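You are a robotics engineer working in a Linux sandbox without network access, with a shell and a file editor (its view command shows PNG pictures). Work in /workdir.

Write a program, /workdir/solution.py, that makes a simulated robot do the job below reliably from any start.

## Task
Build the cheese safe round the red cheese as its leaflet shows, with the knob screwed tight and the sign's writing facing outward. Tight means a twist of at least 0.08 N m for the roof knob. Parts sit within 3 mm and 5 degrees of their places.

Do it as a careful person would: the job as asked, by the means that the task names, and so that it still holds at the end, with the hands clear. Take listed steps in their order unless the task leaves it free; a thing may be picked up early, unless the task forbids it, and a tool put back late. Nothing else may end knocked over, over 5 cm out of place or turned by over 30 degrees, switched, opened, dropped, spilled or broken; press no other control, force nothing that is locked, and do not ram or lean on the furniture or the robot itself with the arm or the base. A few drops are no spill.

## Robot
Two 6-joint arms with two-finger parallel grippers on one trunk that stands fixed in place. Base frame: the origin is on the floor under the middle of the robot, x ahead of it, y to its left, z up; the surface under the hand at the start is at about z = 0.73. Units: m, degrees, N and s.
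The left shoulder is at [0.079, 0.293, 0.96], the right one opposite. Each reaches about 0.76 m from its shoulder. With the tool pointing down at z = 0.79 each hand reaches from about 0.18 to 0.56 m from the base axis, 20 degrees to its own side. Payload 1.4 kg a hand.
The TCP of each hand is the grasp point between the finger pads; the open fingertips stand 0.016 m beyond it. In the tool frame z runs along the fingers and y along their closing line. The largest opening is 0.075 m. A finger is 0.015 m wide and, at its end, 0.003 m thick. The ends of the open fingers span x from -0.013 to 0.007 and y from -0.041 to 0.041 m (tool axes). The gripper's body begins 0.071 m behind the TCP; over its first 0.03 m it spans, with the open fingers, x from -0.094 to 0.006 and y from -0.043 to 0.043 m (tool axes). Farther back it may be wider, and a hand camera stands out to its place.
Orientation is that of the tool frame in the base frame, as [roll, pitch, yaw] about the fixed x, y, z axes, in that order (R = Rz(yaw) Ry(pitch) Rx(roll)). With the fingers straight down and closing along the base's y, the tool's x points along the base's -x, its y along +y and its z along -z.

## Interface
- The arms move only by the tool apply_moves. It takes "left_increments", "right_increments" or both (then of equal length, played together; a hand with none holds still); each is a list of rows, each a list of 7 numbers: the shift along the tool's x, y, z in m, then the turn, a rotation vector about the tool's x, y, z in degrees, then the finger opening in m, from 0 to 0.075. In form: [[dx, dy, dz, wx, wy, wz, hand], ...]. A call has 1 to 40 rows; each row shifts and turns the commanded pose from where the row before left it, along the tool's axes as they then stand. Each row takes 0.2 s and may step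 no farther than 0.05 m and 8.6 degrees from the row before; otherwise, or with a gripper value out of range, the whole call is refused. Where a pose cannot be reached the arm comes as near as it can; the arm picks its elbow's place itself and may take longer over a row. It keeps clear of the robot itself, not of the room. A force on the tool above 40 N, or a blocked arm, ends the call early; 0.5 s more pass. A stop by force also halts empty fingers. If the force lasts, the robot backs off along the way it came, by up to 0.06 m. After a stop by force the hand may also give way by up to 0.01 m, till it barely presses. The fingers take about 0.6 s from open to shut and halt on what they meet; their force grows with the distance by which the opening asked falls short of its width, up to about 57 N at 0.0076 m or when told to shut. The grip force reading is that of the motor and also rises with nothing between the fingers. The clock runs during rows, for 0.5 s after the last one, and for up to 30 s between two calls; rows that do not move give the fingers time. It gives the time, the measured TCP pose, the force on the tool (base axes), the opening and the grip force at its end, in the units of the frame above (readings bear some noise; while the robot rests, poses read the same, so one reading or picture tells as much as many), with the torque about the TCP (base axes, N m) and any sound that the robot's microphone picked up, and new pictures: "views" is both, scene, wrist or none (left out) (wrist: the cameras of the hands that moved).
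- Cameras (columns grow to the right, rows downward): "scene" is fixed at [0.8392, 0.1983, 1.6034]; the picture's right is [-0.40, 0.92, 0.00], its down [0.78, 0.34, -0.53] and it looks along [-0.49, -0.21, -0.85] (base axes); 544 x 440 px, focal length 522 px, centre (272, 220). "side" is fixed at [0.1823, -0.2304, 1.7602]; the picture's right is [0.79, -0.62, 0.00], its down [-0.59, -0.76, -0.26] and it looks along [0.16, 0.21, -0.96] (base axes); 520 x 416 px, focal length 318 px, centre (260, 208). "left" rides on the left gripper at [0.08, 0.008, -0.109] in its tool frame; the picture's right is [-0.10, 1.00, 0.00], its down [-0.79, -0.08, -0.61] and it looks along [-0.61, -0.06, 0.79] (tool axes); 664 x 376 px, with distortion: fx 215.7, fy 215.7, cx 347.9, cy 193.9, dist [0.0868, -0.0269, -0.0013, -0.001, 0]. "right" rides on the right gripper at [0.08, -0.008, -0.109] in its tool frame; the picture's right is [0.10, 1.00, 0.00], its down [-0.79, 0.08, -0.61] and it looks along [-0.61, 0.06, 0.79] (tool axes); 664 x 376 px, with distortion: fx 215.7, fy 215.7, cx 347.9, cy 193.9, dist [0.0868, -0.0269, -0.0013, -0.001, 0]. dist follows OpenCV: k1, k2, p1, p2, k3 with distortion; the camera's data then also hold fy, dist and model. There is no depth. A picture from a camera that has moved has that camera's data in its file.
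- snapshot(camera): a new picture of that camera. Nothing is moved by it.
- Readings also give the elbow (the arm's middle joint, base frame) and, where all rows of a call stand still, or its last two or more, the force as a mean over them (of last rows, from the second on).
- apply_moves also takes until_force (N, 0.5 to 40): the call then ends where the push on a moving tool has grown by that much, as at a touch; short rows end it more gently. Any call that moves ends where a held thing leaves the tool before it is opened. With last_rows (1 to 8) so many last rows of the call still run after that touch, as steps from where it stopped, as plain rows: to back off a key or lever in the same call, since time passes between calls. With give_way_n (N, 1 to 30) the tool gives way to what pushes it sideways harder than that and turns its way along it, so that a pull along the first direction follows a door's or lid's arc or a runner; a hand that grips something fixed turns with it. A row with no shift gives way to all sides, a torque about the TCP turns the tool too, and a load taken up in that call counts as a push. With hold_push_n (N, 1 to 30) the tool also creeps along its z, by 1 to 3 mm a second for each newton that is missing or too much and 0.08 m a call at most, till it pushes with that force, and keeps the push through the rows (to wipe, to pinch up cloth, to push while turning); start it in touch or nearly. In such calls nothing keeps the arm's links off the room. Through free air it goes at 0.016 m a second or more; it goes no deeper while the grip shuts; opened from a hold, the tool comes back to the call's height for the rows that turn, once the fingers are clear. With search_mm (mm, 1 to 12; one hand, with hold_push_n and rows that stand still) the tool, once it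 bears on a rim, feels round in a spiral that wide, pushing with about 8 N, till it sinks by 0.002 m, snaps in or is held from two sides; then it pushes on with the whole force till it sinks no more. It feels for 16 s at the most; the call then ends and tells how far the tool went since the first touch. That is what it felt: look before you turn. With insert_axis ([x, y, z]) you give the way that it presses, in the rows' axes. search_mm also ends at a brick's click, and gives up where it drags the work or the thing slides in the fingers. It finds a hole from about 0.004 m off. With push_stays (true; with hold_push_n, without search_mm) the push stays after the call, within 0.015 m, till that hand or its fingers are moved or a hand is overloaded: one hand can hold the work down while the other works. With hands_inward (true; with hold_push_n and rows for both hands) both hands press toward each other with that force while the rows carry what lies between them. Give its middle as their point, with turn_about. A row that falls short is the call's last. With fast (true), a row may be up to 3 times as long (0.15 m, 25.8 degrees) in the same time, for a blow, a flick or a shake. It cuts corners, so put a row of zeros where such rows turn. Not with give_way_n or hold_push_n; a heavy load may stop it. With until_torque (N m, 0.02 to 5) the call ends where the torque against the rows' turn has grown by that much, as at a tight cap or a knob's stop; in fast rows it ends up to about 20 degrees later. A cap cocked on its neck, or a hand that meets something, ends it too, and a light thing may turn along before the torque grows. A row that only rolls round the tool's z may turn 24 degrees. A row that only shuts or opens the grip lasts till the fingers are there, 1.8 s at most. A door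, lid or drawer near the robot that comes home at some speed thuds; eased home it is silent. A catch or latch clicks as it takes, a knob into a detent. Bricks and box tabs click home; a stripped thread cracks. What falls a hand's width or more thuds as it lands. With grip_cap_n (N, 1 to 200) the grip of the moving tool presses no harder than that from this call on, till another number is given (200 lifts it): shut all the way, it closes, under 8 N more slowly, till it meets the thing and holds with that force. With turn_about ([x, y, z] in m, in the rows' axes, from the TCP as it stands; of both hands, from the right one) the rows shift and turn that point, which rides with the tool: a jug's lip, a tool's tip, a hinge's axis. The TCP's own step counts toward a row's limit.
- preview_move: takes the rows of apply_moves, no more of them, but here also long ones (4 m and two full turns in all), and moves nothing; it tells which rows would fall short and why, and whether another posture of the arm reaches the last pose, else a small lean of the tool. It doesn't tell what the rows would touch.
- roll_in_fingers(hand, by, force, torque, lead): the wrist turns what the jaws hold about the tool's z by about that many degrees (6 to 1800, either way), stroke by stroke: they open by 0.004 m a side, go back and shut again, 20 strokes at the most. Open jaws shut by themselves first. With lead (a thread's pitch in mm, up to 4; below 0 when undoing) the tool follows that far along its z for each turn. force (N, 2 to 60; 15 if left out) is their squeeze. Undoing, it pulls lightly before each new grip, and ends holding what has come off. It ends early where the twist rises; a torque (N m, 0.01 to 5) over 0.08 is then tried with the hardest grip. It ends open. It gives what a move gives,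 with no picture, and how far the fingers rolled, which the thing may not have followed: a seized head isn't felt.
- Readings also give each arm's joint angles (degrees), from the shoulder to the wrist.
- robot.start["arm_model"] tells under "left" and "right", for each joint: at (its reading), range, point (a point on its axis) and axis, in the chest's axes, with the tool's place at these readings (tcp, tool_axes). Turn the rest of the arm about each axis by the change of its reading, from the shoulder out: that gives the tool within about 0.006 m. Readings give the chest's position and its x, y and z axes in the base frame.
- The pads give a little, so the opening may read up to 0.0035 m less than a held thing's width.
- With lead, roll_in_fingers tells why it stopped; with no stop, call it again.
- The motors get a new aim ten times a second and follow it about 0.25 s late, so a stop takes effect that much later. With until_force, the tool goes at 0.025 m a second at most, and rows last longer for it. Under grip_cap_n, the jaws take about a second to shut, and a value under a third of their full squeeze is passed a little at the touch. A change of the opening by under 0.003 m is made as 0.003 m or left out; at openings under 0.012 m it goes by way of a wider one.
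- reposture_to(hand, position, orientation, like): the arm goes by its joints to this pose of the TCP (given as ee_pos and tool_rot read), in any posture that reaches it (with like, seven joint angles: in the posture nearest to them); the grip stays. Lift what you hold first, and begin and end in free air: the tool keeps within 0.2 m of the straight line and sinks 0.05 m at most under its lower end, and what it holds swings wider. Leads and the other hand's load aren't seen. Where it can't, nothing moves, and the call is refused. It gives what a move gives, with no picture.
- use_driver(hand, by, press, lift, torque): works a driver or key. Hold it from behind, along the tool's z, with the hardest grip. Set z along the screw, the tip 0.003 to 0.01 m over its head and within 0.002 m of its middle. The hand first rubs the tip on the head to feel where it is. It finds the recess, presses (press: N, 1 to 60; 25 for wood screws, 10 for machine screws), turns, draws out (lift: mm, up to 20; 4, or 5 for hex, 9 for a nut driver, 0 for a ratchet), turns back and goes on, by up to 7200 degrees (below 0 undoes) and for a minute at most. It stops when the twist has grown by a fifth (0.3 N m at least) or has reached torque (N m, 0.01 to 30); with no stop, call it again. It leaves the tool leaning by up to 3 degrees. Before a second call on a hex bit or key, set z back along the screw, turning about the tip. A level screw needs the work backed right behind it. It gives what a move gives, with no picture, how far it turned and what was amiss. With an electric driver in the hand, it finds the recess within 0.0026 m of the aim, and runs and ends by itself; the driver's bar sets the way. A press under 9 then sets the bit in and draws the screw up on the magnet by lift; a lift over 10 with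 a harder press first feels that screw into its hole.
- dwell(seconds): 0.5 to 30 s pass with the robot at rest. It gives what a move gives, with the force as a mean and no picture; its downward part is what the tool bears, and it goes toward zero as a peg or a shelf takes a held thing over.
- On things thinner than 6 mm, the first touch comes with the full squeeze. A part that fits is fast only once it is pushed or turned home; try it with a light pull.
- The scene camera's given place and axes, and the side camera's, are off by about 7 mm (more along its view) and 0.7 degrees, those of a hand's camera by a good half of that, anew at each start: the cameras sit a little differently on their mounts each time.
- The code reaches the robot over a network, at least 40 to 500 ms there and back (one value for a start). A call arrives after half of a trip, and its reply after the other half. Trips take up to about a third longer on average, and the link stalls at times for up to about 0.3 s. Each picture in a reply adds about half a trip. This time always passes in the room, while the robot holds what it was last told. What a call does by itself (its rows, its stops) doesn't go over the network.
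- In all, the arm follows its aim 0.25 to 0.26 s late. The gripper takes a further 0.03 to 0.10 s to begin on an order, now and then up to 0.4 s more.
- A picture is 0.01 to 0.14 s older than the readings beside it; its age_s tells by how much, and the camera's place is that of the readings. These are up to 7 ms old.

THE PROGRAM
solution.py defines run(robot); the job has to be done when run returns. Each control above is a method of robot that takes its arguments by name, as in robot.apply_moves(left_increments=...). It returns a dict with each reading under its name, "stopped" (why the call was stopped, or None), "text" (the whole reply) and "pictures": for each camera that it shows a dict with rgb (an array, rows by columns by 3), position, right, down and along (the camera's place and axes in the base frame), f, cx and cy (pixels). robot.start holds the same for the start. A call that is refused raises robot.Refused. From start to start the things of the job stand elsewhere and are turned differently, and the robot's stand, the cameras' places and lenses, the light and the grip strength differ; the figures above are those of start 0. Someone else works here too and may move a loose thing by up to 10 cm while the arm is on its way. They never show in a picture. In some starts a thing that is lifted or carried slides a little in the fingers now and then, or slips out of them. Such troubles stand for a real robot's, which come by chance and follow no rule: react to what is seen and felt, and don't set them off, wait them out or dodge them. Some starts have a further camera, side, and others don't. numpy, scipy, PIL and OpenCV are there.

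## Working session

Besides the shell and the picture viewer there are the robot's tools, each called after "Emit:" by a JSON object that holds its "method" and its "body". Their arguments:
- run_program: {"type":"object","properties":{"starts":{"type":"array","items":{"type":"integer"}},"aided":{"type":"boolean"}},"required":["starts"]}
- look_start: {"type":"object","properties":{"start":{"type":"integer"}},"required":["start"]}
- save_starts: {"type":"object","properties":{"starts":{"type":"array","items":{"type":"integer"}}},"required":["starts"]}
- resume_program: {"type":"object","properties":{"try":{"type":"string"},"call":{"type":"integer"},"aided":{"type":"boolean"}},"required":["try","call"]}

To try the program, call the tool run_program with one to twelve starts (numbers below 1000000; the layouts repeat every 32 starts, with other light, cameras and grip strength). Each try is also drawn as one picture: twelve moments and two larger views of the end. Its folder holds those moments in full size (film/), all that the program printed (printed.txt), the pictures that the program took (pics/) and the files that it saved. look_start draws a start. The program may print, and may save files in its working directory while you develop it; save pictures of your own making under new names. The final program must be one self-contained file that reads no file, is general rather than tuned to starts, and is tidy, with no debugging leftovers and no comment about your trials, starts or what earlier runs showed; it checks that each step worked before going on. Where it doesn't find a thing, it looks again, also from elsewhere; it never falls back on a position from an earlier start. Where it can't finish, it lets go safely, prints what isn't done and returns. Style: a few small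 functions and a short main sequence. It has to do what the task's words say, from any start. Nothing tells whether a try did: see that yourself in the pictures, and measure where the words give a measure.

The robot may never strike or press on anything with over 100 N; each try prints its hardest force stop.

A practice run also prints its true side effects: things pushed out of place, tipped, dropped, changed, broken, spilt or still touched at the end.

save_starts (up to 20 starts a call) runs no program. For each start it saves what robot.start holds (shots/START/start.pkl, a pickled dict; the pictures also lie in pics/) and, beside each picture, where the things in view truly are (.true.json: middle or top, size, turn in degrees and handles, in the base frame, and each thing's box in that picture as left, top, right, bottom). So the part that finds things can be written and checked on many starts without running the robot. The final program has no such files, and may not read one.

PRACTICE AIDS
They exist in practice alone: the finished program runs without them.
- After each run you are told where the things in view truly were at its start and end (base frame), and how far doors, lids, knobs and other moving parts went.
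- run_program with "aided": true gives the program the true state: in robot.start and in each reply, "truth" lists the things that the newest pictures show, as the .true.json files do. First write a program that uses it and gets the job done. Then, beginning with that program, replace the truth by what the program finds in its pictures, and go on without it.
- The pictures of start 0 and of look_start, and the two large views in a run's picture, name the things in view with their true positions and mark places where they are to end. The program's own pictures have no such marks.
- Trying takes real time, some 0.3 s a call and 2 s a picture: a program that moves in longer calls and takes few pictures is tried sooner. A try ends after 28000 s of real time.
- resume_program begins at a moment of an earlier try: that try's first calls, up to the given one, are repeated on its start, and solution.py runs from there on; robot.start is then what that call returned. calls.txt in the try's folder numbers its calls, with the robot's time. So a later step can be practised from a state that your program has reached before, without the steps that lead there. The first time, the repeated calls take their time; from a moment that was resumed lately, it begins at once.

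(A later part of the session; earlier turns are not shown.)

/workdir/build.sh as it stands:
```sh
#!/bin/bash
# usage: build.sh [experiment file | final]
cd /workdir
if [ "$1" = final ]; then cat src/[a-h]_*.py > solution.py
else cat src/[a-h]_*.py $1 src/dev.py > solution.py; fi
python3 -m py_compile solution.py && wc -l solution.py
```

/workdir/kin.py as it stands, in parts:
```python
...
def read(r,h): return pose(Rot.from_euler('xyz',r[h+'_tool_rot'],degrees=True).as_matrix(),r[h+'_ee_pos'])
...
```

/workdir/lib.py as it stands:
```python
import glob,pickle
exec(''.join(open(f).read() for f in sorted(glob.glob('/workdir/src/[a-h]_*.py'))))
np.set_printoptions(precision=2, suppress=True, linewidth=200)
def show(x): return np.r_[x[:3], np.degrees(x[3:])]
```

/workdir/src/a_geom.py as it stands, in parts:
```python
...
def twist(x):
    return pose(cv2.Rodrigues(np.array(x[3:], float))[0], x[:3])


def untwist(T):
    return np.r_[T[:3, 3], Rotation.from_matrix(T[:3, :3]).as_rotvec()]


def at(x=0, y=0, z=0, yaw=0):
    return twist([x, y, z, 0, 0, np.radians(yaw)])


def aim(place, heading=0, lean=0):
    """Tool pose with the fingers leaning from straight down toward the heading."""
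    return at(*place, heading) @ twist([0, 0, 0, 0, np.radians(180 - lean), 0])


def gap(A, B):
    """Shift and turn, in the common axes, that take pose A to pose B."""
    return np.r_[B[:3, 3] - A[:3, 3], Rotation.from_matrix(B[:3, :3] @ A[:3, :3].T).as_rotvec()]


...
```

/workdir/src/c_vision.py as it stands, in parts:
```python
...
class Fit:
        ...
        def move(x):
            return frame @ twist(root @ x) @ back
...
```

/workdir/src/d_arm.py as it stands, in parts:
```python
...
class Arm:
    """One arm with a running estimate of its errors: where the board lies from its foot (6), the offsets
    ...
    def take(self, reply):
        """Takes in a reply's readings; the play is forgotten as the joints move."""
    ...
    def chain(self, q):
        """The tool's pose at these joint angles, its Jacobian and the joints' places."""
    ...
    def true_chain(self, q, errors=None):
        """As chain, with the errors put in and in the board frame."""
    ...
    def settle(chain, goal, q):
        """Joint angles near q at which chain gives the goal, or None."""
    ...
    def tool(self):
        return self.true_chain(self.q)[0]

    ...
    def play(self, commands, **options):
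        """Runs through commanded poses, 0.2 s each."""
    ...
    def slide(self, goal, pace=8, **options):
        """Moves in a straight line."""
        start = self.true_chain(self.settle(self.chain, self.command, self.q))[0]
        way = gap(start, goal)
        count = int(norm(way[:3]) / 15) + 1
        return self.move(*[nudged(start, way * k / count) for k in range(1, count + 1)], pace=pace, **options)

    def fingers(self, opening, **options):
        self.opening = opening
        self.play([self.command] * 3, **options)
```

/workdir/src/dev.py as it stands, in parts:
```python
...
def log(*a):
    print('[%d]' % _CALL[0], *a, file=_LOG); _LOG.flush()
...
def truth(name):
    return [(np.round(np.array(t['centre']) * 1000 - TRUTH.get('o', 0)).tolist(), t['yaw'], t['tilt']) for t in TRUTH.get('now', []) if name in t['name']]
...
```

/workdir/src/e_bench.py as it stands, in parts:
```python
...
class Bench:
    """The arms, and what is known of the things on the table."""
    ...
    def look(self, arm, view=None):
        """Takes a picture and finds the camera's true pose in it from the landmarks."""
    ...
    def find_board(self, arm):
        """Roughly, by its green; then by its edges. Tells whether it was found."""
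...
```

```bash
cd /workdir; grep -v "picture\| fit " runs/007_start1/dev.log | cut -c1-200
```

```text
[1] left 4 rows  tool [-139.89  199.47  229.09] lag [ 0.11 -0.53 -0.92] F [ 2.1 -0.7  0.2] w 75.0 t 1.4
[2] left board True
[3] right 5 rows  tool [-141.27 -137.69  229.9 ] lag [-1.3   2.33 -0.12] F [4.2 1.3 1.8] w 75.0 t 5.9
[4] right board True
[5] right 7 rows  tool [-199.37 -298.91  230.15] lag [0.64 1.09 0.16] F [-3.8 -0.4 -2.1] w 75.0 t 9.9
[7] left 8 rows  tool [-61.37  61.48 191.7 ] lag [-1.39  1.44  1.75] F [-9.5  5.8 -2.8] w 75.0 t 12.8
[8] err [ 2.29  1.5  -0.83  0.05 -0.31 -0.1 ] miss [-0.92 -2.98 -0.87  0.01 -0.04  0.34]
[9] left 4 rows  tool [-39.64  23.4  121.94] lag [0.55 3.2  2.1 ] F [ 2.  -1.8  1.7] w 75.0 t 14.9
[10] err [-1.11  0.53 -0.07  0.09 -0.03 -0.07] miss [ 0.75 -3.93 -1.87 -0.18  0.19 -0.54]
[11] left 7 rows  tool [-20.86   1.43  81.96] lag [-0.92  1.46  2.02] F [-6.   5.   0.9] w 75.0 t 17.5
[12] err [ 1.07  0.22 -0.23  0.1  -0.1  -0.14] miss [-0.21 -1.65 -1.74  0.19 -0.18  0.29]
[13] left 10 rows  tool [-22.24  -0.16  75.73] lag [-2.04 -0.14 -4.1 ] F [-6.9  3.1 -0.1] w 75.0 t 20.8
[14] err [-1.08 -1.12 -0.11  0.05  0.22 -0.3 ] miss [ 3.31  1.28  4.38 -0.44 -0.84  0.06]
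[15] left 5 rows  tool [-19.21   0.84  81.76] lag [0.58 0.54 1.71] F [-9.6  7.3  0.7] w 75.0 t 23.1
[16] err [ 1.26  1.44  0.62 -0.11 -0.04  0.14] miss [-2.06 -2.28 -2.38  0.41  0.11 -0.22]
[17] left 1 rows  tool [-17.49   2.35  83.13] lag [0.08 0.64 2.51] F [-2.6  2.1  0.3] w 75.0 t 24.4
[18] step [1, 0, 0] 1 read [518.7 -18.4 810.8] cam err [-0.18 -0.13 -0.49  0.02  0.01 -0.01]
[19] left 1 rows  tool [-16.6    1.61  82.61] lag [0.18 0.04 2.51] F [-3.   3.1 -0.1] w 75.0 t 25.7
[20] step [1, 0, 0] 1 read [519.8 -19.  810.8] cam err [-0.08 -0.14  0.   -0.   -0.01 -0.01]
[21] left 1 rows  tool [-15.81   1.58  82.9 ] lag [0.08 0.14 2.81] F [-2.9  2.   0.2] w 75.0 t 27.1
[22] step [1, 0, 0] 1 read [520.7 -18.9 811.1] cam err [-0.53 -0.39 -0.52  0.03  0.05 -0.09]
[23] left 1 rows  tool [-15.52   0.52  81.7 ] lag [-0.12 -0.56  2.11] F [-2.5  2.8 -0.2] w 75.0 t 28.4
[24] step [1, 0, 0] 1 read [521.5 -19.6 810.4] cam err [ 0.26 -0.1   0.53 -0.04 -0.07 -0.02]
[25] left 1 rows  tool [-14.56   0.56  82.61] lag [-0.42 -0.46  2.51] F [-2.4  1.7  0.5] w 75.0 t 29.8
[26] step [1, 0, 0] 1 read [522.2 -19.5 810.8] cam err [-0.21 -0.51  0.   -0.03 -0.02 -0.01]
[27] left 1 rows  tool [-14.87  -0.08  82.72] lag [ 0.48 -0.66  2.61] F [-0.3  0.7  0.2] w 75.0 t 31.2
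[28] step [1, 0, 0] -1 read [522.1 -19.7 810.9] cam err [ 0.03  0.06 -0.15  0.02 -0.01  0.02]
[29] left 1 rows  tool [-15.52   0.21  81.35] lag [ 0.78 -0.46  1.41] F [ 1.6 -0.2  0.5] w 75.0 t 32.6
[30] step [1, 0, 0] -1 read [521.4 -19.5 809.7] cam err [-0.01  0.24 -0.15  0.02  0.02  0.01]
[31] left 1 rows  tool [-17.81   1.56  78.52] lag [-0.52  0.64 -1.29] F [ 1.6 -2.3 -0.4] w 75.0 t 34.0
[32] step [1, 0, 0] -1 read [519.1 -18.4 807. ] cam err [ 0.36  0.23 -0.1  -0.01 -0.02  0.06]
[33] left 1 rows  tool [-17.56   1.79  78.32] lag [ 0.38  0.64 -1.39] F [ 2.  -0.7 -0.3] w 75.0 t 35.4
[34] step [1, 0, 0] -1 read [519.  -18.4 806.9] cam err [ 0.14 -0.04  0.09 -0.02 -0.02  0.01]
[35] left 1 rows  tool [-19.05   2.24  76.71] lag [-0.22  1.14 -3.09] F [ 2.3 -2.4  0.3] w 75.0 t 36.7
[36] step [1, 0, 0] -1 read [517.4 -17.9 805.2] cam err [ 0.05  0.43 -0.24  0.03  0.03  0.03]
[37] left 1 rows  tool [-19.12   2.65  76.4 ] lag [-0.32  0.14 -3.19] F [ 2.1 -1.9 -0.3] w 75.0 t 38.1
[38] step [0, 1, 0] 1 read [517.3 -17.9 805.1] cam err [ 0.07  0.05  0.06 -0.01 -0.01 -0.  ]
[39] left 1 rows  tool [-19.39   3.67  76.21] lag [-0.62  0.14 -3.49] F [ 2.1 -1.8 -1.4] w 75.0 t 39.5
[40] step [0, 1, 0] 1 read [517.  -16.9 804.8] cam err [-0.39 -0.42 -0.02  0.01  0.02 -0.09]
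[41] left 1 rows  tool [-19.86   4.96  76.62] lag [-0.72  0.84 -3.09] F [ 1.6 -1.8  1.2] w 75.0 t 40.8
[42] step [0, 1, 0] 1 read [516.9 -15.2 805.2] cam err [-0.72 -1.11  0.04 -0.02  0.   -0.11]
[43] left 1 rows  tool [-21.21   4.85  75.81] lag [-1.42  0.74 -3.99] F [-4.5  1.8  0.9] w 75.0 t 42.1
[44] step [0, 1, 0] 1 read [516.2 -14.3 804.3] cam err [-0.22 -0.43  0.29 -0.01 -0.02 -0.01]
[45] left 1 rows  tool [-21.56   4.23  76.78] lag [-1.62 -0.56 -3.29] F [ 1.7 -2.4 -0.1] w 75.0 t 43.5
[46] step [0, 1, 0] 1 read [516.  -14.6 805. ] cam err [ 0.05  0.17 -0.49  0.02  0.02  0.  ]
[47] left 1 rows  tool [-21.55   4.49  76.32] lag [-1.72  0.44 -3.29] F [ 2.2 -1.2 -0.7] w 75.0 t 44.7
[48] step [0, 1, 0] -1 read [515.9 -14.6 805. ] cam err [ 0.06 -0.07 -0.09 -0.01 -0.02 -0.01]
[49] left 1 rows  tool [-21.55   4.21  76.16] lag [-1.82  1.14 -3.39] F [-3.1  2.3  0.1] w 75.0 t 46.1
[50] step [0, 1, 0] -1 read [515.8 -14.9 804.9] cam err [ 0.13  0.18  0.06 -0.01 -0.    0.07]
[51] left 1 rows  tool [-21.58   3.96  76.14] lag [-2.02  1.64 -3.49] F [-0.4  0.3  0. ] w 75.0 t 47.5
[52] step [0, 1, 0] -1 read [515.6 -15.4 804.8] cam err [ 0.22  0.35  0.12  0.01 -0.01  0.02]
[53] left 1 rows  tool [-20.27   3.15  78.4 ] lag [-0.92  1.44 -1.39] F [-1.3  0.9 -0.1] w 75.0 t 48.9
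[54] step [0, 1, 0] -1 read [516.7 -16.6 806.9] cam err [ 0.32  0.19  0.13 -0.04 -0.02  0.08]
[55] left 1 rows  tool [-19.49   1.74  79.83] lag [-0.42  0.84 -0.09] F [-2.3  1.4  0.8] w 75.0 t 50.4
[56] step [0, 1, 0] -1 read [517.2 -18.2 808.2] cam err [ 0.32  0.69 -0.08  0.01  0.02  0.05]
[57] left 1 rows  tool [-18.61   2.19  81.17] lag [0.18 0.64 0.31] F [-1.4  0.4  0. ] w 75.0 t 51.8
[58] step [0, 0, 1] 1 read [517.8 -18.4 809.6] cam err [-0.05 -0.12 -0.14 -0.01  0.   -0.  ]
[59] left 1 rows  tool [-18.89   2.34  81.03] lag [-0.02  0.94 -0.69] F [-0.8  1.4 -1.2] w 75.0 t 53.2
[60] step [0, 0, 1] 1 read [517.6 -18.1 809.6] cam err [-0.1  -0.03 -0.1   0.02  0.01 -0.09]
[61] left 1 rows  tool [-19.11   2.38  81.06] lag [-0.12  1.04 -1.59] F [ 0.4 -0.3  0. ] w 75.0 t 54.5
[62] step [0, 0, 1] 1 read [517.5 -18.  809.7] cam err [-0.04  0.03 -0.12  0.01  0.01 -0.02]
[63] left 1 rows  tool [-19.46   2.78  80.77] lag [-0.42  1.44 -2.79] F [ 0.6 -1.  -0.5] w 75.0 t 56.0
[64] step [0, 0, 1] 1 read [517.2 -17.6 809.5] cam err [-0.13 -0.14 -0.    0.    0.01 -0.01]
[65] left 1 rows  tool [-19.99   2.82  81.07] lag [-0.82  1.64 -3.49] F [-0.2  0.6 -1. ] w 75.0 t 57.3
[66] step [0, 0, 1] 1 read [516.8 -17.4 809.8] cam err [ 0.12  0.03  0.08 -0.01 -0.02 -0.01]
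[67] left 1 rows  tool [-19.88   2.73  81.37] lag [-0.82  1.54 -2.29] F [ 0.5 -0.3  0.2] w 75.0 t 58.6
[68] step [0, 0, 1] -1 read [516.8 -17.5 810. ] cam err [ 0.03  0.1  -0.11 -0.01  0.02  0.07]
[69] left 1 rows  tool [-19.86   2.82  81.08] lag [-0.82  1.54 -1.49] F [ 0.5 -1.6 -0.1] w 75.0 t 59.9
[70] step [0, 0, 1] -1 read [516.8 -17.5 809.8] cam err [ 0.01 -0.01  0.12 -0.01 -0.01  0.01]
[71] left 1 rows  tool [-19.88   1.79  82.04] lag [-0.82  0.54  0.31] F [ 7.7 -4.4 -1.1] w 75.0 t 61.4
[72] step [0, 0, 1] -1 read [516.8 -18.5 810.6] cam err [ 0.28  0.69 -0.43  0.05  0.03  0.03]
[73] left 1 rows  tool [-19.53   2.8   81.15] lag [-0.72  0.94  0.81] F [-0.1  0.7 -0.8] w 75.0 t 62.7
[74] step [0, 0, 1] -1 read [516.9 -18.1 810.1] cam err [-0.   -0.31  0.37 -0.04 -0.03 -0.01]
[75] left 1 rows  tool [-19.17   2.16  81.64] lag [-0.32  0.64  1.91] F [ 0.3 -0.4  0.6] w 75.0 t 64.1
[76] step [0, 0, 1] -1 read [517.3 -18.4 810.2] cam err [ 0.   -0.03  0.08 -0.01 -0.01  0.01]
[77] left 3 rows  tool [-18.71   2.2   82.03] lag [0.18 0.74 2.21] F [-2.   2.9  0.3] w 0.0 t 66.1
[78] left 1 rows  tool [-17.28   1.05  63.38] lag [2.78 1.01 3.32] F [ 6.7 -5.2 -1.2] w 0.0 t 67.2
[80]    !! apply_moves stopped in row 3 (left hand): the force on the tool changed by as much as was asked; the commanded pose now lies on the row's line, as far along as the tool got ["stopped in row
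[80] left 8 rows {'until_force': 8} tool [-19.17   1.13  59.54] lag [0. 0. 0.] F [-1.1  0.7 -0.6] w 0.0 t 69.2
[80] time_s: 69.2
left_ee_pos: [0.518, -0.0192, 0.7887]
left_tool_rot: [-179.4, 28.3, 146.5]
left_contact_force: [-1.1, 0.7, -0.6]
left_moment: [-0.06, 0.01, -0.05]
left_grip_width: 0.0
left_grip_force: 38.5
left_joint angles: [34.8, 57.9, 0.0, 64.1, 29.7, 90.0, 1.2]
left_elbow: [0.2601, 0.1611, 1.1]
right_ee_pos: [0.3347, -0.3197, 0.9602]
right_tool_rot: [178.3, 15.2, 176.7]
right_contact_force: [-0.3, 0.5, 0.0]
right_moment: [0.02, 0.0, 0.01]
right_grip_width: 0.075
right_grip_force: 0.0
right_joint angles: [-5.1, -3.5, 0.0, 111.8, 56.6, 87.8, -1.8]
right_elbow: [0.0639, -0.2999, 1.224]
left joints allow a turn about the tool's z of: [120.0, -120.0]
chest position: [0.0, 0.0, 0.9602]
chest axes: [[1.0, 0.0, 0.0], [0.0, 1.0, 0.0], [0.0, 0.0, 1.0]]
stopped in row 3 (left hand): the force on the tool changed by as much as was asked; the commanded pose now lies on the row's line, as far along as the tool got
[82] left 1 rows  tool [-18.98   0.52  60.5 ] lag [-0.3  -0.41 -0.8 ] F [-0.5  0.9  0.1] w 0.0 t 70.8
[83] left 30 rows {'until_force': 25} tool [-100.8     1.26   57.6 ] lag [-1.77  0.66 -2.79] F [ 2.4 -1.5 -1. ] w 0.0 t 77.5
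[83] time_s: 77.5
left_ee_pos: [0.4359, -0.0172, 0.7851]
left_tool_rot: [-179.4, 27.7, 146.3]
left_contact_force: [2.4, -1.5, -1.0]
left_moment: [0.01, 0.01, -0.06]
left_grip_width: 0.0
left_grip_force: 38.9
left_joint angles: [40.5, 44.2, 0.0, 90.9, 17.3, 92.5, 6.0]
left_elbow: [0.215, 0.1678, 1.1489]
right_ee_pos: [0.3347, -0.3198, 0.9602]
right_tool_rot: [178.3, 15.2, 176.7]
right_contact_force: [0.5, 0.8, -0.1]
right_moment: [-0.01, -0.02, -0.03]
right_grip_width: 0.075
right_grip_force: 0.0
right_joint angles: [-5.1, -3.5, 0.0, 111.8, 56.6, 87.8, -1.8]
right_elbow: [0.0639, -0.2999, 1.224]
left joints allow a turn about the tool's z of: [120.0, -110.0]
chest position: [0.0, 0.0, 0.9602]
chest axes: [[1.0, 0.0, 0.0], [0.0, 1.0, 0.0], [0.0, 0.0, 1.0]]
[84] [([-11.0, 0.0, 24.0], -90.0, 0)]
[85] left 8 rows  tool [-97.42   2.16 111.36] lag [-2.25  0.05 -5.23] F [ 0.4  0.4 -1.4] w 0.0 t 80.2
[86] [([-11.0, 0.0, 24.0], -90.0, 0)]
[86] real 74 s
```

```bash
cd /workdir; cat > e2.py <<'EOF'

def run(robot):
    b = Bench(robot)
    L, R = b.arms
    for arm in b.arms:
        arm.move(aim((-140, 30 + 170 * arm.sign, 230), -15 * arm.sign, 15))
        log(arm.side, 'board', b.find_board(arm))
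    R.move(aim((-200, -300, 230), 0, 15))
    T = aim((-20, 0, 100), -35, 30)
    L.move(T); b.look(L)
    q0 = L.settle(L.chain, L.command, L.q)
    D = []
    def go(qs, tag):
        L.play([L.chain(q)[0] for q in qs]); D.append((tag, qs[-1], L.q, L.force, L.reply['left_moment'], L.reply['left_joint angles'], L.reply['time_s']))
    sg = np.array([1, 1, 1, -1, 1, 1])
    for a in np.r_[np.arange(0, 1.5, .075), np.arange(1.5, -1.5, -.075), np.arange(-1.5, 1.5, .075)]:
        go([q0 + sg * np.radians(a)], 'ramp')
    for k in range(4):
        L.take(robot.dwell(seconds=2)); D.append(('dwell', D[-1][1], L.q, L.force, L.reply['left_moment'], L.reply['left_joint angles'], L.reply['time_s']))
    rng = np.random.default_rng(0)
    for n, A, r in ((12, 1.2, .84), (24, 1.2, .92), (12, 2, .8)):
        for k in range(8):
            go([q0 + np.radians(rng.choice([-2, 2], 6))], 'away')
            go([q0 + sg * np.radians(A) * (-r) ** i for i in range(n)] + [q0], 'dither%d_%g' % (n, A))
    for k in range(16):
        s = rng.choice([-3, 3], 6)
        go([q0 + np.radians(s)], 'away')
        go([q0 + np.radians(s) * f for f in (np.linspace(1, 0, 12) if k % 2 else [0])], 'slow' if k % 2 else 'step')
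    _pickle.dump((q0, D), open('D.pkl', 'wb'))
    L.fingers(0)
    L.move(aim((-20, 0, 60), -35, 30)); b.look(L)
    L.slide(aim((-20, 0, 40), -35, 30), pace=3); b.look(L)
    L.slide(at(-80) @ L.true_chain(L.settle(L.chain, L.command, L.q))[0], pace=3, until_force=25); log(L.reply['text'])
    b.look(L); log(truth('base'))
    L.slide(at(5, 0, 60) @ L.tool()); b.look(L); log(truth('base'))
EOF
./build.sh e2.py
```

```text
694 solution.py
```

Emit:
{"method": "run_program", "body": {"starts": [1], "aided": true}}

```text
start 1: the program ran to its end; ended at 116 s after 115 calls; force stops 0; side effects: none; picture: runs/008_start1/film.png
truly, at the start (base frame, m): corner post middle [0.605, 0.285, 0.802], turned -90.0 degrees; corner post middle [0.605, 0.227, 0.802], turned 0.0 degrees; corner post middle [0.605, 0.169, 0.802], turned -90.0 degrees; corner post middle [0.605, 0.111, 0.802], turned 180.0 degrees; fly screen middle [0.365, 0.23, 0.79], turned -90.0 degrees; fly screen middle [0.411, 0.23, 0.79], turned -90.0 degrees; fly screen middle [0.457, 0.23, 0.79], turned -90.0 degrees; fly screen middle [0.503, 0.23, 0.79], turned -90.0 degrees; cheese dish middle [0.392, -0.197, 0.75], turned 30.0 degrees; waxed cheese truckle middle [0.369, -0.301, 0.761], turned 21.0 degrees; cheese safe roof middle [0.565, -0.24, 0.763], turned -90.0 degrees; slate sign middle [0.36, 0.095, 0.765], turned -90.0 degrees; roof knob middle [0.409, 0.143, 0.755], turned 79.0 degrees; cheese safe base middle [0.524, -0.022, 0.754], turned -90.0 degrees; green work board middle [0.49, -0.01, 0.745], turned -90.0 degrees
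truly, at the end (base frame, m): corner post middle [0.605, 0.285, 0.802], turned -90.0 degrees; corner post middle [0.605, 0.227, 0.802], turned 0.0 degrees; corner post middle [0.605, 0.169, 0.802], turned -90.0 degrees; corner post middle [0.605, 0.111, 0.802], turned 180.0 degrees; fly screen middle [0.365, 0.23, 0.79], turned -90.0 degrees; fly screen middle [0.411, 0.23, 0.79], turned -90.0 degrees; fly screen middle [0.457, 0.23, 0.79], turned -90.0 degrees; fly screen middle [0.503, 0.23, 0.79], turned -90.0 degrees; cheese dish middle [0.392, -0.197, 0.75], turned 30.0 degrees; waxed cheese truckle middle [0.369, -0.301, 0.761], turned 21.0 degrees; cheese safe roof middle [0.565, -0.24, 0.763], turned -90.0 degrees; slate sign middle [0.36, 0.095, 0.765], turned -90.0 degrees; roof knob middle [0.409, 0.143, 0.755], turned 79.0 degrees; cheese safe base middle [0.524, -0.022, 0.754], turned -90.0 degrees; green work board middle [0.49, -0.01, 0.745], turned -90.0 degrees; cheese safe leaflet middle [0.785, -0.062, 0.863], turned -91.0 degrees
n.py", line 685, in _p
    ok = _play(self, commands, **o)
  File "solution.py", line 488, in play
    self.take(self.robot.apply_moves(**{self.side + '_increments': rows}, **options))
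              ~~~~~~~~~~~~~~~~~~~~~~^^^^^^^^^^^^^^^^^^^^^^^^^^^^^^^^^^^^^^^^^^^^^^^^
  File "solution.py", line 675, in g
    r = f(**k); _CALL[0] += 1; s.note(r)
           ~~~~~~~~~~~~^^
Refused: row 1 steps farther than a row can; nothing moved
```

```bash
cd /workdir; tail -42 runs/008_start1/dev.log | grep -v "^left_\|^right_\|^chest" | cut -c1-200; python3 - <<'EOF'
import pickle,numpy as np
np.set_printoptions(precision=2,suppress=True,linewidth=200)
q0,D=pickle.load(open('runs/008_start1/D.pkl','rb'))
import matplotlib; matplotlib.use('Agg'); import matplotlib.pyplot as plt
f,ax=plt.subplots(2,3,figsize=(15,9))
c=np.degrees([d[1]-q0 for d in D if d[0]=='ramp']); m=np.degrees([d[2]-q0 for d in D if d[0]=='ramp'])
for j in range(6): ax.flat[j].plot(c[:,j],m[:,j],'.-'); ax.flat[j].grid(); ax.flat[j].set_title('J%d'%(j+1))
plt.savefig('v/a.png',dpi=80)
for i,d in enumerate(D):
    if d[0] not in('ramp','away'): print(d[0],np.sign(D[i-1][1]-q0).astype(int),np.degrees(d[2]-d[1]),d[3])
EOF
```

```text
[94] left 1 rows  tool [-20.02   2.58  95.96] lag [1.03 0.45 4.  ] F [-0.9  0.6  0.9] w 75.0 t 88.9
[95] left 1 rows  tool [-20.73   1.46  94.69] lag [ 0.86 -0.33  3.72] F [ 2.8 -2.2  0.4] w 75.0 t 89.8
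[96] left 1 rows  tool [-20.85   2.06  93.6 ] lag [1.3  0.58 3.64] F [0.7 0.5 0.7] w 75.0 t 90.6
[97] left 1 rows  tool [-21.35   1.24  92.9 ] lag [1.34 0.09 3.96] F [ 0.8 -0.1  0.7] w 75.0 t 91.5
[98] left 1 rows  tool [-23.13   0.96  88.35] lag [0.09 0.2  0.58] F [-8.9  5.9 -0.5] w 75.0 t 92.4
[99] left 1 rows  tool [-22.63   1.18  88.96] lag [1.13 0.71 2.2 ] F [0.2 1.1 0.8] w 75.0 t 93.2
[100] left 1 rows  tool [-23.13   0.25  88.36] lag [1.18 0.11 2.61] F [-0.7  0.7  2.4] w 75.0 t 94.1
[101] left 1 rows  tool [-23.84  -0.17  87.07] lag [1.02 0.02 2.33] F [0.8 0.7 0.6] w 75.0 t 94.9
[102] left 1 rows  tool [-24.54  -0.8   86.58] lag [ 0.87 -0.28  2.85] F [-0.9  0.5  0.7] w 75.0 t 95.8
[103] left 1 rows  tool [-24.76  -0.73  86.06] lag [1.22 0.12 3.36] F [-1.2  2.1  0.7] w 75.0 t 96.6
[104] left 1 rows  tool [-25.06  -1.84  85.87] lag [ 1.48 -0.69  4.18] F [-0.4 -0.4  1. ] w 75.0 t 97.5
[105] left 1 rows  tool [-25.27  -1.85  84.95] lag [ 1.83 -0.39  4.29] F [-5.7  3.7  2.1] w 75.0 t 98.3
[106] left 1 rows  tool [-25.68  -2.76  83.47] lag [ 1.99 -1.    3.81] F [ 7.1 -4.2  0.1] w 75.0 t 99.2
[107] left 1 rows  tool [-26.68  -2.29  81.96] lag [ 1.55 -0.21  3.32] F [-3.9  3.2  0.7] w 75.0 t 100.0
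[112] left 1 rows  tool [-34.82 -10.67  73.53] lag [2.71 0.68 2.67] F [-8.2  5.9  1. ] w 75.0 t 111.6
[113] left 13 rows  tool [-18.     3.24  98.63] lag [-0.16 -0.88  0.55] F [-3.3  2.7 -0.1] w 75.0 t 114.8
[114] left 1 rows  tool [ -2.36  19.97 117.65] lag [-2.3  -1.46 -8.13] F [-6.7  4.5 -0.6] w 75.0 t 115.7
[114] Traceback (most recent call last):
  File "solution.py", line 691, in run
    try: _run(_Robot(robot))
         ~~~~^^^^^^^^^^^^^^^
  File "solution.py", line 621, in run
    go([q0 + sg * np.radians(A) * (-r) ** i for i in range(n)] + [q0], 'dither%d_%g' % (n, A))
    ~~^^^^^^^^^^^^^^^^^^^^^^^^^^^^^^^^^^^^^^^^^^^^^^^^^^^^^^^^^^^^^^^^^^^^^^^^^^^^^^^^^^^^^^^^
  File "solution.py", line 611, in go
    L.play([L.chain(q)[0] for q in qs]); D.append((tag, qs[-1], L.q, L.force, L.reply['left_moment'], L.reply['left_joint angles'], L.reply['time_s']))
    ~~~~~~^^^^^^^^^^^^^^^^^^^^^^^^^^^^^
  File "solution.py", line 685, in _p
    ok = _play(self, commands, **o)
  File "solution.py", line 488, in play
    self.take(self.robot.apply_moves(**{self.side + '_increments': rows}, **options))
              ~~~~~~~~~~~~~~~~~~~~~~^^^^^^^^^^^^^^^^^^^^^^^^^^^^^^^^^^^^^^^^^^^^^^^^
  File "solution.py", line 675, in g
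    r = f(**k); _CALL[0] += 1; s.note(r)
           ~~~~~~~~~~~~^^
Refused: row 1 steps farther than a row can; nothing moved

[114] real 62 sTraceback (most recent call last):
  File "<stdin>", line 3, in <module>
FileNotFoundError: [Errno 2] No such file or directory: 'runs/008_start1/D.pkl'
```

```bash
cd /workdir; python3 - <<'EOF'
s=open('e2.py').read()
s=s.replace("go([q0 + np.radians(rng.choice([-2, 2], 6))], 'away')","go([q0, q0 + np.radians(rng.choice([-1.5, 1.5], 6))], 'away')")
s=s.replace("go([q0 + sg * np.radians(A)","go([q0] + [q0 + sg * np.radians(A)").replace("(12, 2, .8)","(8, .8, .8)")
s=s.replace("rng.choice([-3, 3], 6)","rng.choice([-2, 2], 6)")
open('e2.py','w').write(s)
EOF
./build.sh e2.py
```

```text
694 solution.py
```

Emit:
{"method": "run_program", "body": {"starts": [1], "aided": true}}

```text
start 1: the program ran to its end; ended at 294 s after 200 calls; force stops 0; side effects: none; picture: runs/009_start1/film.png
truly, at the start (base frame, m): corner post middle [0.605, 0.285, 0.802], turned -90.0 degrees; corner post middle [0.605, 0.227, 0.802], turned 0.0 degrees; corner post middle [0.605, 0.169, 0.802], turned -90.0 degrees; corner post middle [0.605, 0.111, 0.802], turned 180.0 degrees; fly screen middle [0.365, 0.23, 0.79], turned -90.0 degrees; fly screen middle [0.411, 0.23, 0.79], turned -90.0 degrees; fly screen middle [0.457, 0.23, 0.79], turned -90.0 degrees; fly screen middle [0.503, 0.23, 0.79], turned -90.0 degrees; cheese dish middle [0.392, -0.197, 0.75], turned 30.0 degrees; waxed cheese truckle middle [0.369, -0.301, 0.761], turned 21.0 degrees; cheese safe roof middle [0.565, -0.24, 0.763], turned -90.0 degrees; slate sign middle [0.36, 0.095, 0.765], turned -90.0 degrees; roof knob middle [0.409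, 0.143, 0.755], turned 79.0 degrees; cheese safe base middle [0.524, -0.022, 0.754], turned -90.0 degrees; green work board middle [0.49, -0.01, 0.745], turned -90.0 degrees
truly, at the end (base frame, m): corner post middle [0.605, 0.285, 0.802], turned -90.0 degrees; corner post middle [0.605, 0.227, 0.802], turned 0.0 degrees; corner post middle [0.605, 0.169, 0.802], turned -90.0 degrees; corner post middle [0.605, 0.111, 0.802], turned 180.0 degrees; fly screen middle [0.365, 0.23, 0.79], turned -90.0 degrees; fly screen middle [0.411, 0.23, 0.79], turned -90.0 degrees; fly screen middle [0.457, 0.23, 0.79], turned -90.0 degrees; fly screen middle [0.503, 0.23, 0.79], turned -90.0 degrees; cheese dish middle [0.392, -0.197, 0.75], turned 30.0 degrees; waxed cheese truckle middle [0.369, -0.301, 0.761], turned 21.0 degrees; cheese safe roof middle [0.565, -0.24, 0.763], turned -90.0 degrees; slate sign middle [0.36, 0.095, 0.765], turned -90.0 degrees; roof knob middle [0.409, 0.143, 0.755], turned 79.0 degrees; cheese safe base middle [0.524, -0.022, 0.754], turned -90.0 degrees; green work board middle [0.49, -0.01, 0.745], turned -90.0 degrees; cheese safe leaflet middle [0.785, -0.062, 0.863], turned -91.0 degrees
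```

```bash
cd /workdir; tail -32 runs/009_start1/dev.log | grep -v "^left_\|^right_\|^chest" | cut -c1-200; python3 - <<'EOF'
import pickle,numpy as np
np.set_printoptions(precision=2,suppress=True,linewidth=200)
q0,D=pickle.load(open('runs/009_start1/D.pkl','rb'))
for i,d in enumerate(D):
    if d[0] not in('ramp','away'): print(d[0],np.sign(D[i-1][1]-q0).astype(int),np.degrees(d[2]-d[1]),d[3])
import matplotlib; matplotlib.use('Agg'); import matplotlib.pyplot as plt
f,ax=plt.subplots(2,3,figsize=(15,9))
c=np.degrees([d[1]-q0 for d in D if d[0]=='ramp']); m=np.degrees([d[2]-q0 for d in D if d[0]=='ramp'])
for j in range(6): ax.flat[j].plot(c[:,j],m[:,j],'.-'); ax.flat[j].grid(); ax.flat[j].set_title('J%d'%(j+1))
plt.savefig('v/a.png',dpi=80)
EOF
```

```text
[195] left 8 rows  tool [-19.89   0.3   49.67] lag [0.13 0.3  9.41] F [-0.5  1.1  4. ] w 0.0 t 282.9
[196] picture 5 left
[196]    fit 5 look m 0.30 n 675 s 1.1 [-0.43 -1.1  -0.16  0.18 -0.01 -0.02] sd [0.11 0.18 0.07 0.06 0.03 0.03]
[197] left 30 rows {'until_force': 25} tool [-82.96  -2.17  51.04] lag [16.77 -2.73  9.59] F [ 3.1 -1.9  0.4] w 0.0 t 290.2
[197] time_s: 290.2
left joints allow a turn about the tool's z of: [120.0, -110.0]
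[198] picture 6 left
[198]    fit 6 look m 0.27 n 672 s 1.1 [-0.91 -0.21 -0.47 -0.   -0.32 -0.13] sd [0.16 0.19 0.08 0.06 0.03 0.03]
[198] [([-11.0, 0.0, 24.0], -90.0, 0)]
[199] left 10 rows  tool [-82.17   0.99 103.06] lag [-5.6   2.39 -7.91] F [-0.4  0.3 -0.9] w 0.0 t 293.5
[200] picture 7 left
[200]    fit 7 look m 0.33 n 662 s 2.2 [ 1.9   0.59 -0.03 -0.06  0.52  0.  ] sd [0.2  0.27 0.09 0.07 0.03 0.03]
[200] [([-11.0, 0.0, 24.0], -90.0, 0)]
[200] real 157 s
dwell [ 1  1  1 -1  1  1] [-0.07 -0.13  0.08 -0.3  -0.23 -0.01] [ 1.4 -1.4  1.6]
dwell [ 1  1  1 -1  1  1] [-0.06 -0.13  0.1  -0.3  -0.22  0.01] [0.5 0.  0.2]
dwell [ 1  1  1 -1  1  1] [-0.05 -0.15  0.15 -0.34 -0.22  0.01] [1.8 0.7 0.3]
dwell [ 1  1  1 -1  1  1] [-0.04 -0.16  0.2  -0.38 -0.22  0.02] [0.2 0.4 0.3]
dither12_1.2 [ 1  1  1 -1 -1 -1] [ 0.09  0.09 -0.11 -0.02 -0.06  0.11] [ 2.9 -2.1  0.3]
dither12_1.2 [-1 -1 -1  1  1  1] [ 0.23  0.1  -0.31  0.07  0.06  0.15] [ 3.  -2.2  1.8]
dither12_1.2 [1 1 1 1 1 1] [ 0.06  0.36 -0.06 -0.05  0.07  0.17] [-0.1 -0.4 -0.7]
dither12_1.2 [ 1  1 -1  1  1 -1] [ 0.03  0.14  0.04 -0.13 -0.29  0.06] [-3.   2.3  0.5]
dither12_1.2 [-1  1  1 -1  1  1] [ 0.13  0.15 -0.3   0.2  -0.04  0.14] [ 3.  -2.4  1.4]
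dither12_1.2 [ 1 -1 -1  1 -1  1] [ 0.1  -0.12  0.17 -0.2  -0.01  0.21] [ 5.3 -3.8  0.9]
dither12_1.2 [-1 -1 -1 -1 -1 -1] [ 0.06  0.24 -0.09  0.21 -0.08  0.09] [-2.3  0.2  0.2]
dither12_1.2 [-1 -1 -1  1  1  1] [ 0.01 -0.    0.17 -0.01 -0.1   0.04] [-0.1  0.8  0.3]
dither24_1.2 [-1  1  1 -1 -1  1] [-0.05 -0.06  0.12 -0.   -0.18  0.07] [ 5.9 -4.6  0.8]
dither24_1.2 [ 1  1 -1  1  1  1] [-0.08 -0.04  0.55 -0.36 -0.29 -0.12] [ 1.2 -0.1  0. ]
dither24_1.2 [ 1  1  1 -1  1 -1] [-0.09  0.02  0.18  0.05 -0.35 -0.05] [-2.6  1.   0. ]
dither24_1.2 [ 1  1  1  1 -1 -1] [-0.15  0.    0.32 -0.17 -0.38 -0.1 ] [ 1.2 -1.2  0. ]
dither24_1.2 [-1 -1  1  1 -1  1] [-0.23 -0.26  1.34 -0.83 -0.52 -0.17] [ 2.7 -2.2  0.4]
dither24_1.2 [ 1 -1  1  1 -1 -1] [-0.18 -0.11  0.84 -0.38 -0.45 -0.04] [-0.5  0.  -1.4]
dither24_1.2 [ 1  1  1 -1  1 -1] [-0.39 -0.21  1.15 -0.59 -0.6  -0.13] [0.3 0.  0.6]
dither24_1.2 [-1  1 -1 -1  1  1] [-0.3  -0.47  1.41 -0.79 -0.65 -0.24] [1.  0.2 0.6]
dither8_0.8 [-1 -1 -1  1 -1  1] [-0.34 -0.42  1.65 -1.08 -0.57 -0.27] [ 0.4 -1.6  0.4]
dither8_0.8 [-1 -1  1  1 -1 -1] [-0.32 -0.79  2.02 -1.18 -0.61 -0.16] [-0.7  0.4 -0.1]
dither8_0.8 [ 1 -1  1 -1  1 -1] [-0.16 -0.57  1.8  -0.98 -0.53 -0.2 ] [-8.1  5.4  0.6]
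dither8_0.8 [ 1  1  1 -1  1 -1] [-0.21 -0.46  2.21 -1.39 -0.41 -0.15] [ 1.5 -1.   0.3]
dither8_0.8 [ 1 -1  1 -1  1 -1] [-0.33 -0.71  2.01 -1.04 -0.67 -0.09] [ 5.6 -4.8 -0.5]
dither8_0.8 [ 1  1  1 -1  1  1] [-0.22 -0.77  2.1  -0.98 -0.51 -0.17] [ 0.2  0.5 -0.2]
dither8_0.8 [ 1 -1  1  1 -1 -1] [-0.19 -0.83  1.89 -0.71 -0.55 -0.05] [ 1.1 -0.8  0.2]
dither8_0.8 [ 1 -1  1  1  1  1] [-0.21 -0.79  2.28 -1.04 -0.51  0.03] [0.1 0.6 0.5]
step [-1 -1 -1  1 -1 -1] [-0.3  -1.54  2.76 -1.67 -0.74 -0.24] [-7.4  6.1 -1.2]
slow [-1 -1  1  1 -1  1] [-0.36 -1.5   3.17 -1.33 -0.95  0.34] [-2.2  1.7 -0.2]
step [ 1  1 -1 -1  1  1] [-0.17 -0.76  3.23 -1.92 -0.65  0.15] [-8.6  5.2  0.5]
slow [-1 -1 -1  1 -1  1] [-0.44 -1.44  2.67 -1.59 -0.98  0.26] [-2.7  1.8  1.8]
step [-1 -1 -1  1  1  1] [-0.44 -1.73  2.66 -1.58 -0.47  0.25] [-5.8  4.1  0.2]
slow [ 1  1 -1 -1 -1  1] [-0.06 -0.68  2.84 -1.81 -0.9   0.24] [ 5.7 -5.3 -1.9]
step [ 1  1  1  1  1 -1] [ 0.02 -0.55  2.74 -1.33 -0.64 -0.21] [-9.8  6.  -1.8]
slow [-1  1 -1  1  1  1] [-0.27 -0.49  2.62 -1.47 -0.35  0.15] [ 1.1 -0.4 -1.1]
step [-1 -1  1  1 -1  1] [-0.35 -1.21  2.47 -1.02 -0.79  0.43] [-8.8  6.9 -0.3]
slow [-1  1 -1 -1 -1 -1] [-0.38 -0.65  2.65 -1.65 -1.13 -0.39] [ 3.4 -1.5 -1.1]
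step [ 1  1 -1  1  1 -1] [-0.08 -0.33  2.55 -1.26 -0.64 -0.39] [ 4.9 -4.1 -0.3]
slow [-1  1  1 -1 -1  1] [-0.33 -0.25  2.18 -1.09 -0.84  0.36] [-1.3  1.5 -0.8]
step [ 1 -1  1  1 -1  1] [ 0.04 -1.09  1.98 -0.66 -0.99  0.24] [-8.   6.3  0.2]
slow [ 1 -1  1  1 -1 -1] [-0.12 -1.1   2.43 -1.18 -0.96 -0.08] [-4.9  2.6  0.1]
step [-1  1 -1  1  1  1] [-0.44 -0.09  2.09 -1.05 -0.6   0.26] [-2.3  2.   0.2]
slow [-1 -1 -1  1  1 -1] [-0.35 -1.31  2.52 -1.46 -0.37 -0.11] [-2.3  3.1  0.1]Traceback (most recent call last):
  File "<stdin>", line 6, in <module>
ModuleNotFoundError: No module named 'matplotlib'
```

```bash
cd /workdir; cat > t6.py <<'EOF'
from lib import *
class R:
    def __init__(s,st): s.start=st
L=Arm(R(pickle.load(open('shots/1/start.pkl','rb'))),'left')
q0,D=pickle.load(open('runs/009_start1/D.pkl','rb'))
seqs=[]
sg = np.array([1, 1, 1, -1, 1, 1])
for a in np.r_[np.arange(0, 1.5, .075), np.arange(1.5, -1.5, -.075), np.arange(-1.5, 1.5, .075)]: seqs.append([q0 + sg * np.radians(a)])
seqs+=[[]]*4
rng = np.random.default_rng(0)
for n, A, r in ((12, 1.2, .84), (24, 1.2, .92), (8, .8, .8)):
    for k in range(8):
        seqs.append([q0, q0 + np.radians(rng.choice([-1.5, 1.5], 6))])
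        seqs.append([q0] + [q0 + sg * np.radians(A) * (-r) ** i for i in range(n)] + [q0])
for k in range(16):
    s = rng.choice([-2, 2], 6)
    seqs.append([q0 + np.radians(s)]); seqs.append([q0 + np.radians(s) * f for f in (np.linspace(1, 0, 12) if k % 2 else [0])])
assert len(seqs)==len(D)
for i,d in enumerate(D):
    if d[0] not in('away',) and (d[0]!='ramp' or i%5==0): print(i,d[0],show(gap(L.chain(d[1])[0],L.chain(d[2])[0])))
for rs,rt in((1e-6,1e-6),(.1,.01),(.1,.1),(.01,.1),(.5,.1),(1,.1),(1,1)):
    C=M=L.chain(q0)[0]; E=[]
    for s,d in zip(seqs,D):
        for q in s:
            T=L.chain(q)[0]; x=untwist(inv(M)@T); M=T
            C=C@twist(np.r_[np.round(x[:3]/rs)*rs,np.radians(np.round(np.degrees(x[3:])/rt)*rt)])
        E.append(show(gap(C,L.chain(d[2])[0])))
    print(rs,rt,np.std(E,0),np.mean(E[-16:],0))
EOF
python3 t6.py
```

```text
0 ramp [-0.99  2.5   0.82  0.11  0.35  0.58]
5 ramp [ 1.56  0.51  3.64 -0.45 -0.2   0.15]
10 ramp [ 0.75  0.38  2.24 -0.3  -0.14 -0.04]
15 ramp [ 1.89 -1.01  4.33 -0.77 -0.38 -0.22]
20 ramp [ 1.28 -0.56  2.6  -0.44 -0.2  -0.16]
25 ramp [-0.01  0.19 -1.77  0.02  0.17  0.16]
30 ramp [-2.25 -0.42 -5.56  0.37  0.38  0.29]
35 ramp [-0.74 -0.29 -3.16  0.08  0.29  0.24]
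40 ramp [-1.39 -0.2  -4.98  0.5   0.45  0.12]
45 ramp [-2.    0.33 -5.42  0.56  0.27  0.45]
50 ramp [-1.65 -0.29 -4.87  0.25  0.33  0.25]
55 ramp [-1.26  0.34 -6.14  0.34  0.36  0.04]
60 ramp [ 0.19 -0.08 -3.63  0.27  0.03  0.27]
65 ramp [ 0.54  1.44  1.86 -0.14 -0.03 -0.06]
70 ramp [ 0.95  0.91  3.22 -0.48 -0.27 -0.2 ]
75 ramp [ 1.01  0.83  2.18 -0.47 -0.   -0.13]
80 ramp [ 1.21 -0.    4.62 -0.47 -0.34 -0.07]
85 ramp [ 0.66  0.81  3.24 -0.41  0.02 -0.2 ]
90 ramp [ 1.75 -0.82  4.04 -0.52 -0.47 -0.14]
95 ramp [ 1.59 -0.11  3.43 -0.64 -0.35 -0.07]
100 dwell [ 0.92 -0.65  1.09 -0.37 -0.16 -0.04]
101 dwell [ 0.82 -0.75  1.09 -0.37 -0.16 -0.04]
102 dwell [ 0.72 -0.75  0.99 -0.37 -0.16 -0.04]
103 dwell [ 0.62 -0.75  0.89 -0.37 -0.16 -0.04]
105 dither12_1.2 [-0.29 -1.2  -0.18 -0.11  0.02 -0.02]
107 dither12_1.2 [-0.39 -2.4   0.72 -0.1  -0.11 -0.07]
109 dither12_1.2 [-0.59 -0.2  -2.98  0.13  0.22  0.13]
111 dither12_1.2 [-0.69 -1.   -1.38 -0.2   0.2  -0.12]
113 dither12_1.2 [-0.59 -1.4   0.02 -0.06  0.11 -0.02]
115 dither12_1.2 [-0.49 -1.1   0.42 -0.17 -0.06  0.08]
117 dither12_1.2 [-1.29 -0.2  -1.98  0.11  0.35 -0.02]
119 dither12_1.2 [-0.89  0.1  -0.88 -0.    0.19 -0.02]
121 dither24_1.2 [-0.39  0.2  -0.08 -0.13  0.15  0.03]
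123 dither24_1.2 [-0.99  0.7  -2.28 -0.07  0.24 -0.17]
125 dither24_1.2 [-0.99  0.6  -1.28 -0.09  0.37 -0.12]
127 dither24_1.2 [-0.49  0.9  -1.58 -0.15  0.29 -0.12]
129 dither24_1.2 [-1.79  2.3  -3.98 -0.16  0.42 -0.16]
131 dither24_1.2 [-1.69  1.8  -3.18 -0.11  0.5  -0.06]
133 dither24_1.2 [-1.19  3.4  -3.68 -0.18  0.55 -0.01]
135 dither24_1.2 [-1.59  2.6  -2.48 -0.29  0.39 -0.21]
137 dither8_0.8 [-1.39  3.2  -3.88 -0.22  0.34 -0.16]
139 dither8_0.8 [-2.09  3.2  -2.38 -0.35  0.3  -0.11]
141 dither8_0.8 [-2.99  2.3  -3.48 -0.16  0.42 -0.26]
143 dither8_0.8 [-3.09  3.3  -6.18 -0.04  0.45 -0.12]
145 dither8_0.8 [-2.69  3.5  -3.18 -0.31  0.52 -0.06]
147 dither8_0.8 [-3.49  3.4  -3.28 -0.11  0.5  -0.16]
149 dither8_0.8 [-3.69  2.9  -1.88 -0.18  0.55 -0.11]
151 dither8_0.8 [-4.19  3.5  -3.98 -0.13  0.63 -0.01]
153 step [-2.39  2.8   1.12 -0.7  -0.06 -0.26]
155 slow [-5.59  4.4  -1.98 -0.63  0.84  0.21]
157 step [-5.79  3.6  -8.38 -0.22  0.82 -0.  ]
159 slow [-2.29  3.1   0.62 -1.01  0.26  0.2 ]
161 step [-0.89  3.9   3.32 -0.81 -0.23  0.44]
163 slow [-5.69  1.3  -7.08 -0.55  0.8  -0.15]
165 step [-6.99  2.5  -8.38  0.1   0.97 -0.51]
167 slow [-4.19  4.7  -8.08  0.06  0.75  0.24]
169 step [-4.09  3.7  -1.18 -0.61  0.71  0.35]
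171 slow [-3.89  3.5  -6.58 -0.47  0.75 -0.5 ]
173 step [-6.19  3.4  -9.48  0.23  1.   -0.56]
175 slow [-4.69  3.8  -8.38 -0.28  1.21  0.26]
177 step [-5.89 -0.1  -0.08 -0.68  0.76 -0.29]
179 slow [-4.89  1.5  -1.78 -0.59  0.58 -0.4 ]
181 step [-3.69  5.4  -9.38 -0.    1.15  0.4 ]
183 slow [-1.69  4.1   0.02 -0.37 -0.05  0.08]
1e-06 1e-06 [2.26 1.74 4.29 0.4  0.41 0.27] [-4.13  2.12 -4.12 -0.43  0.55 -0.16]
0.1 0.01 [1.51 1.07 3.92 0.39 0.35 0.27] [-0.35 -0.4  -0.86 -0.07  0.1  -0.  ]
0.1 0.1 [1.6  1.14 3.91 1.17 0.84 0.68] [-0.38 -0.7  -1.14 -2.55 -1.65 -1.67]
0.01 0.1 [2.39 1.74 4.27 1.17 0.84 0.68] [-4.25  2.01 -4.3  -2.55 -1.65 -1.67]
0.5 0.1 [6.23 1.71 5.8  1.17 0.84 0.68] [-14.73  -1.58  11.23  -2.55  -1.65  -1.67]
1 0.1 [5.11 5.38 6.38 1.17 0.84 0.68] [ 6.72  9.46  0.16 -2.55 -1.65 -1.67]
1 1 [5.03 7.8  6.34 4.62 3.01 2.74] [ 5.22 15.87 -0.77 13.97  1.45 -8.54]
```

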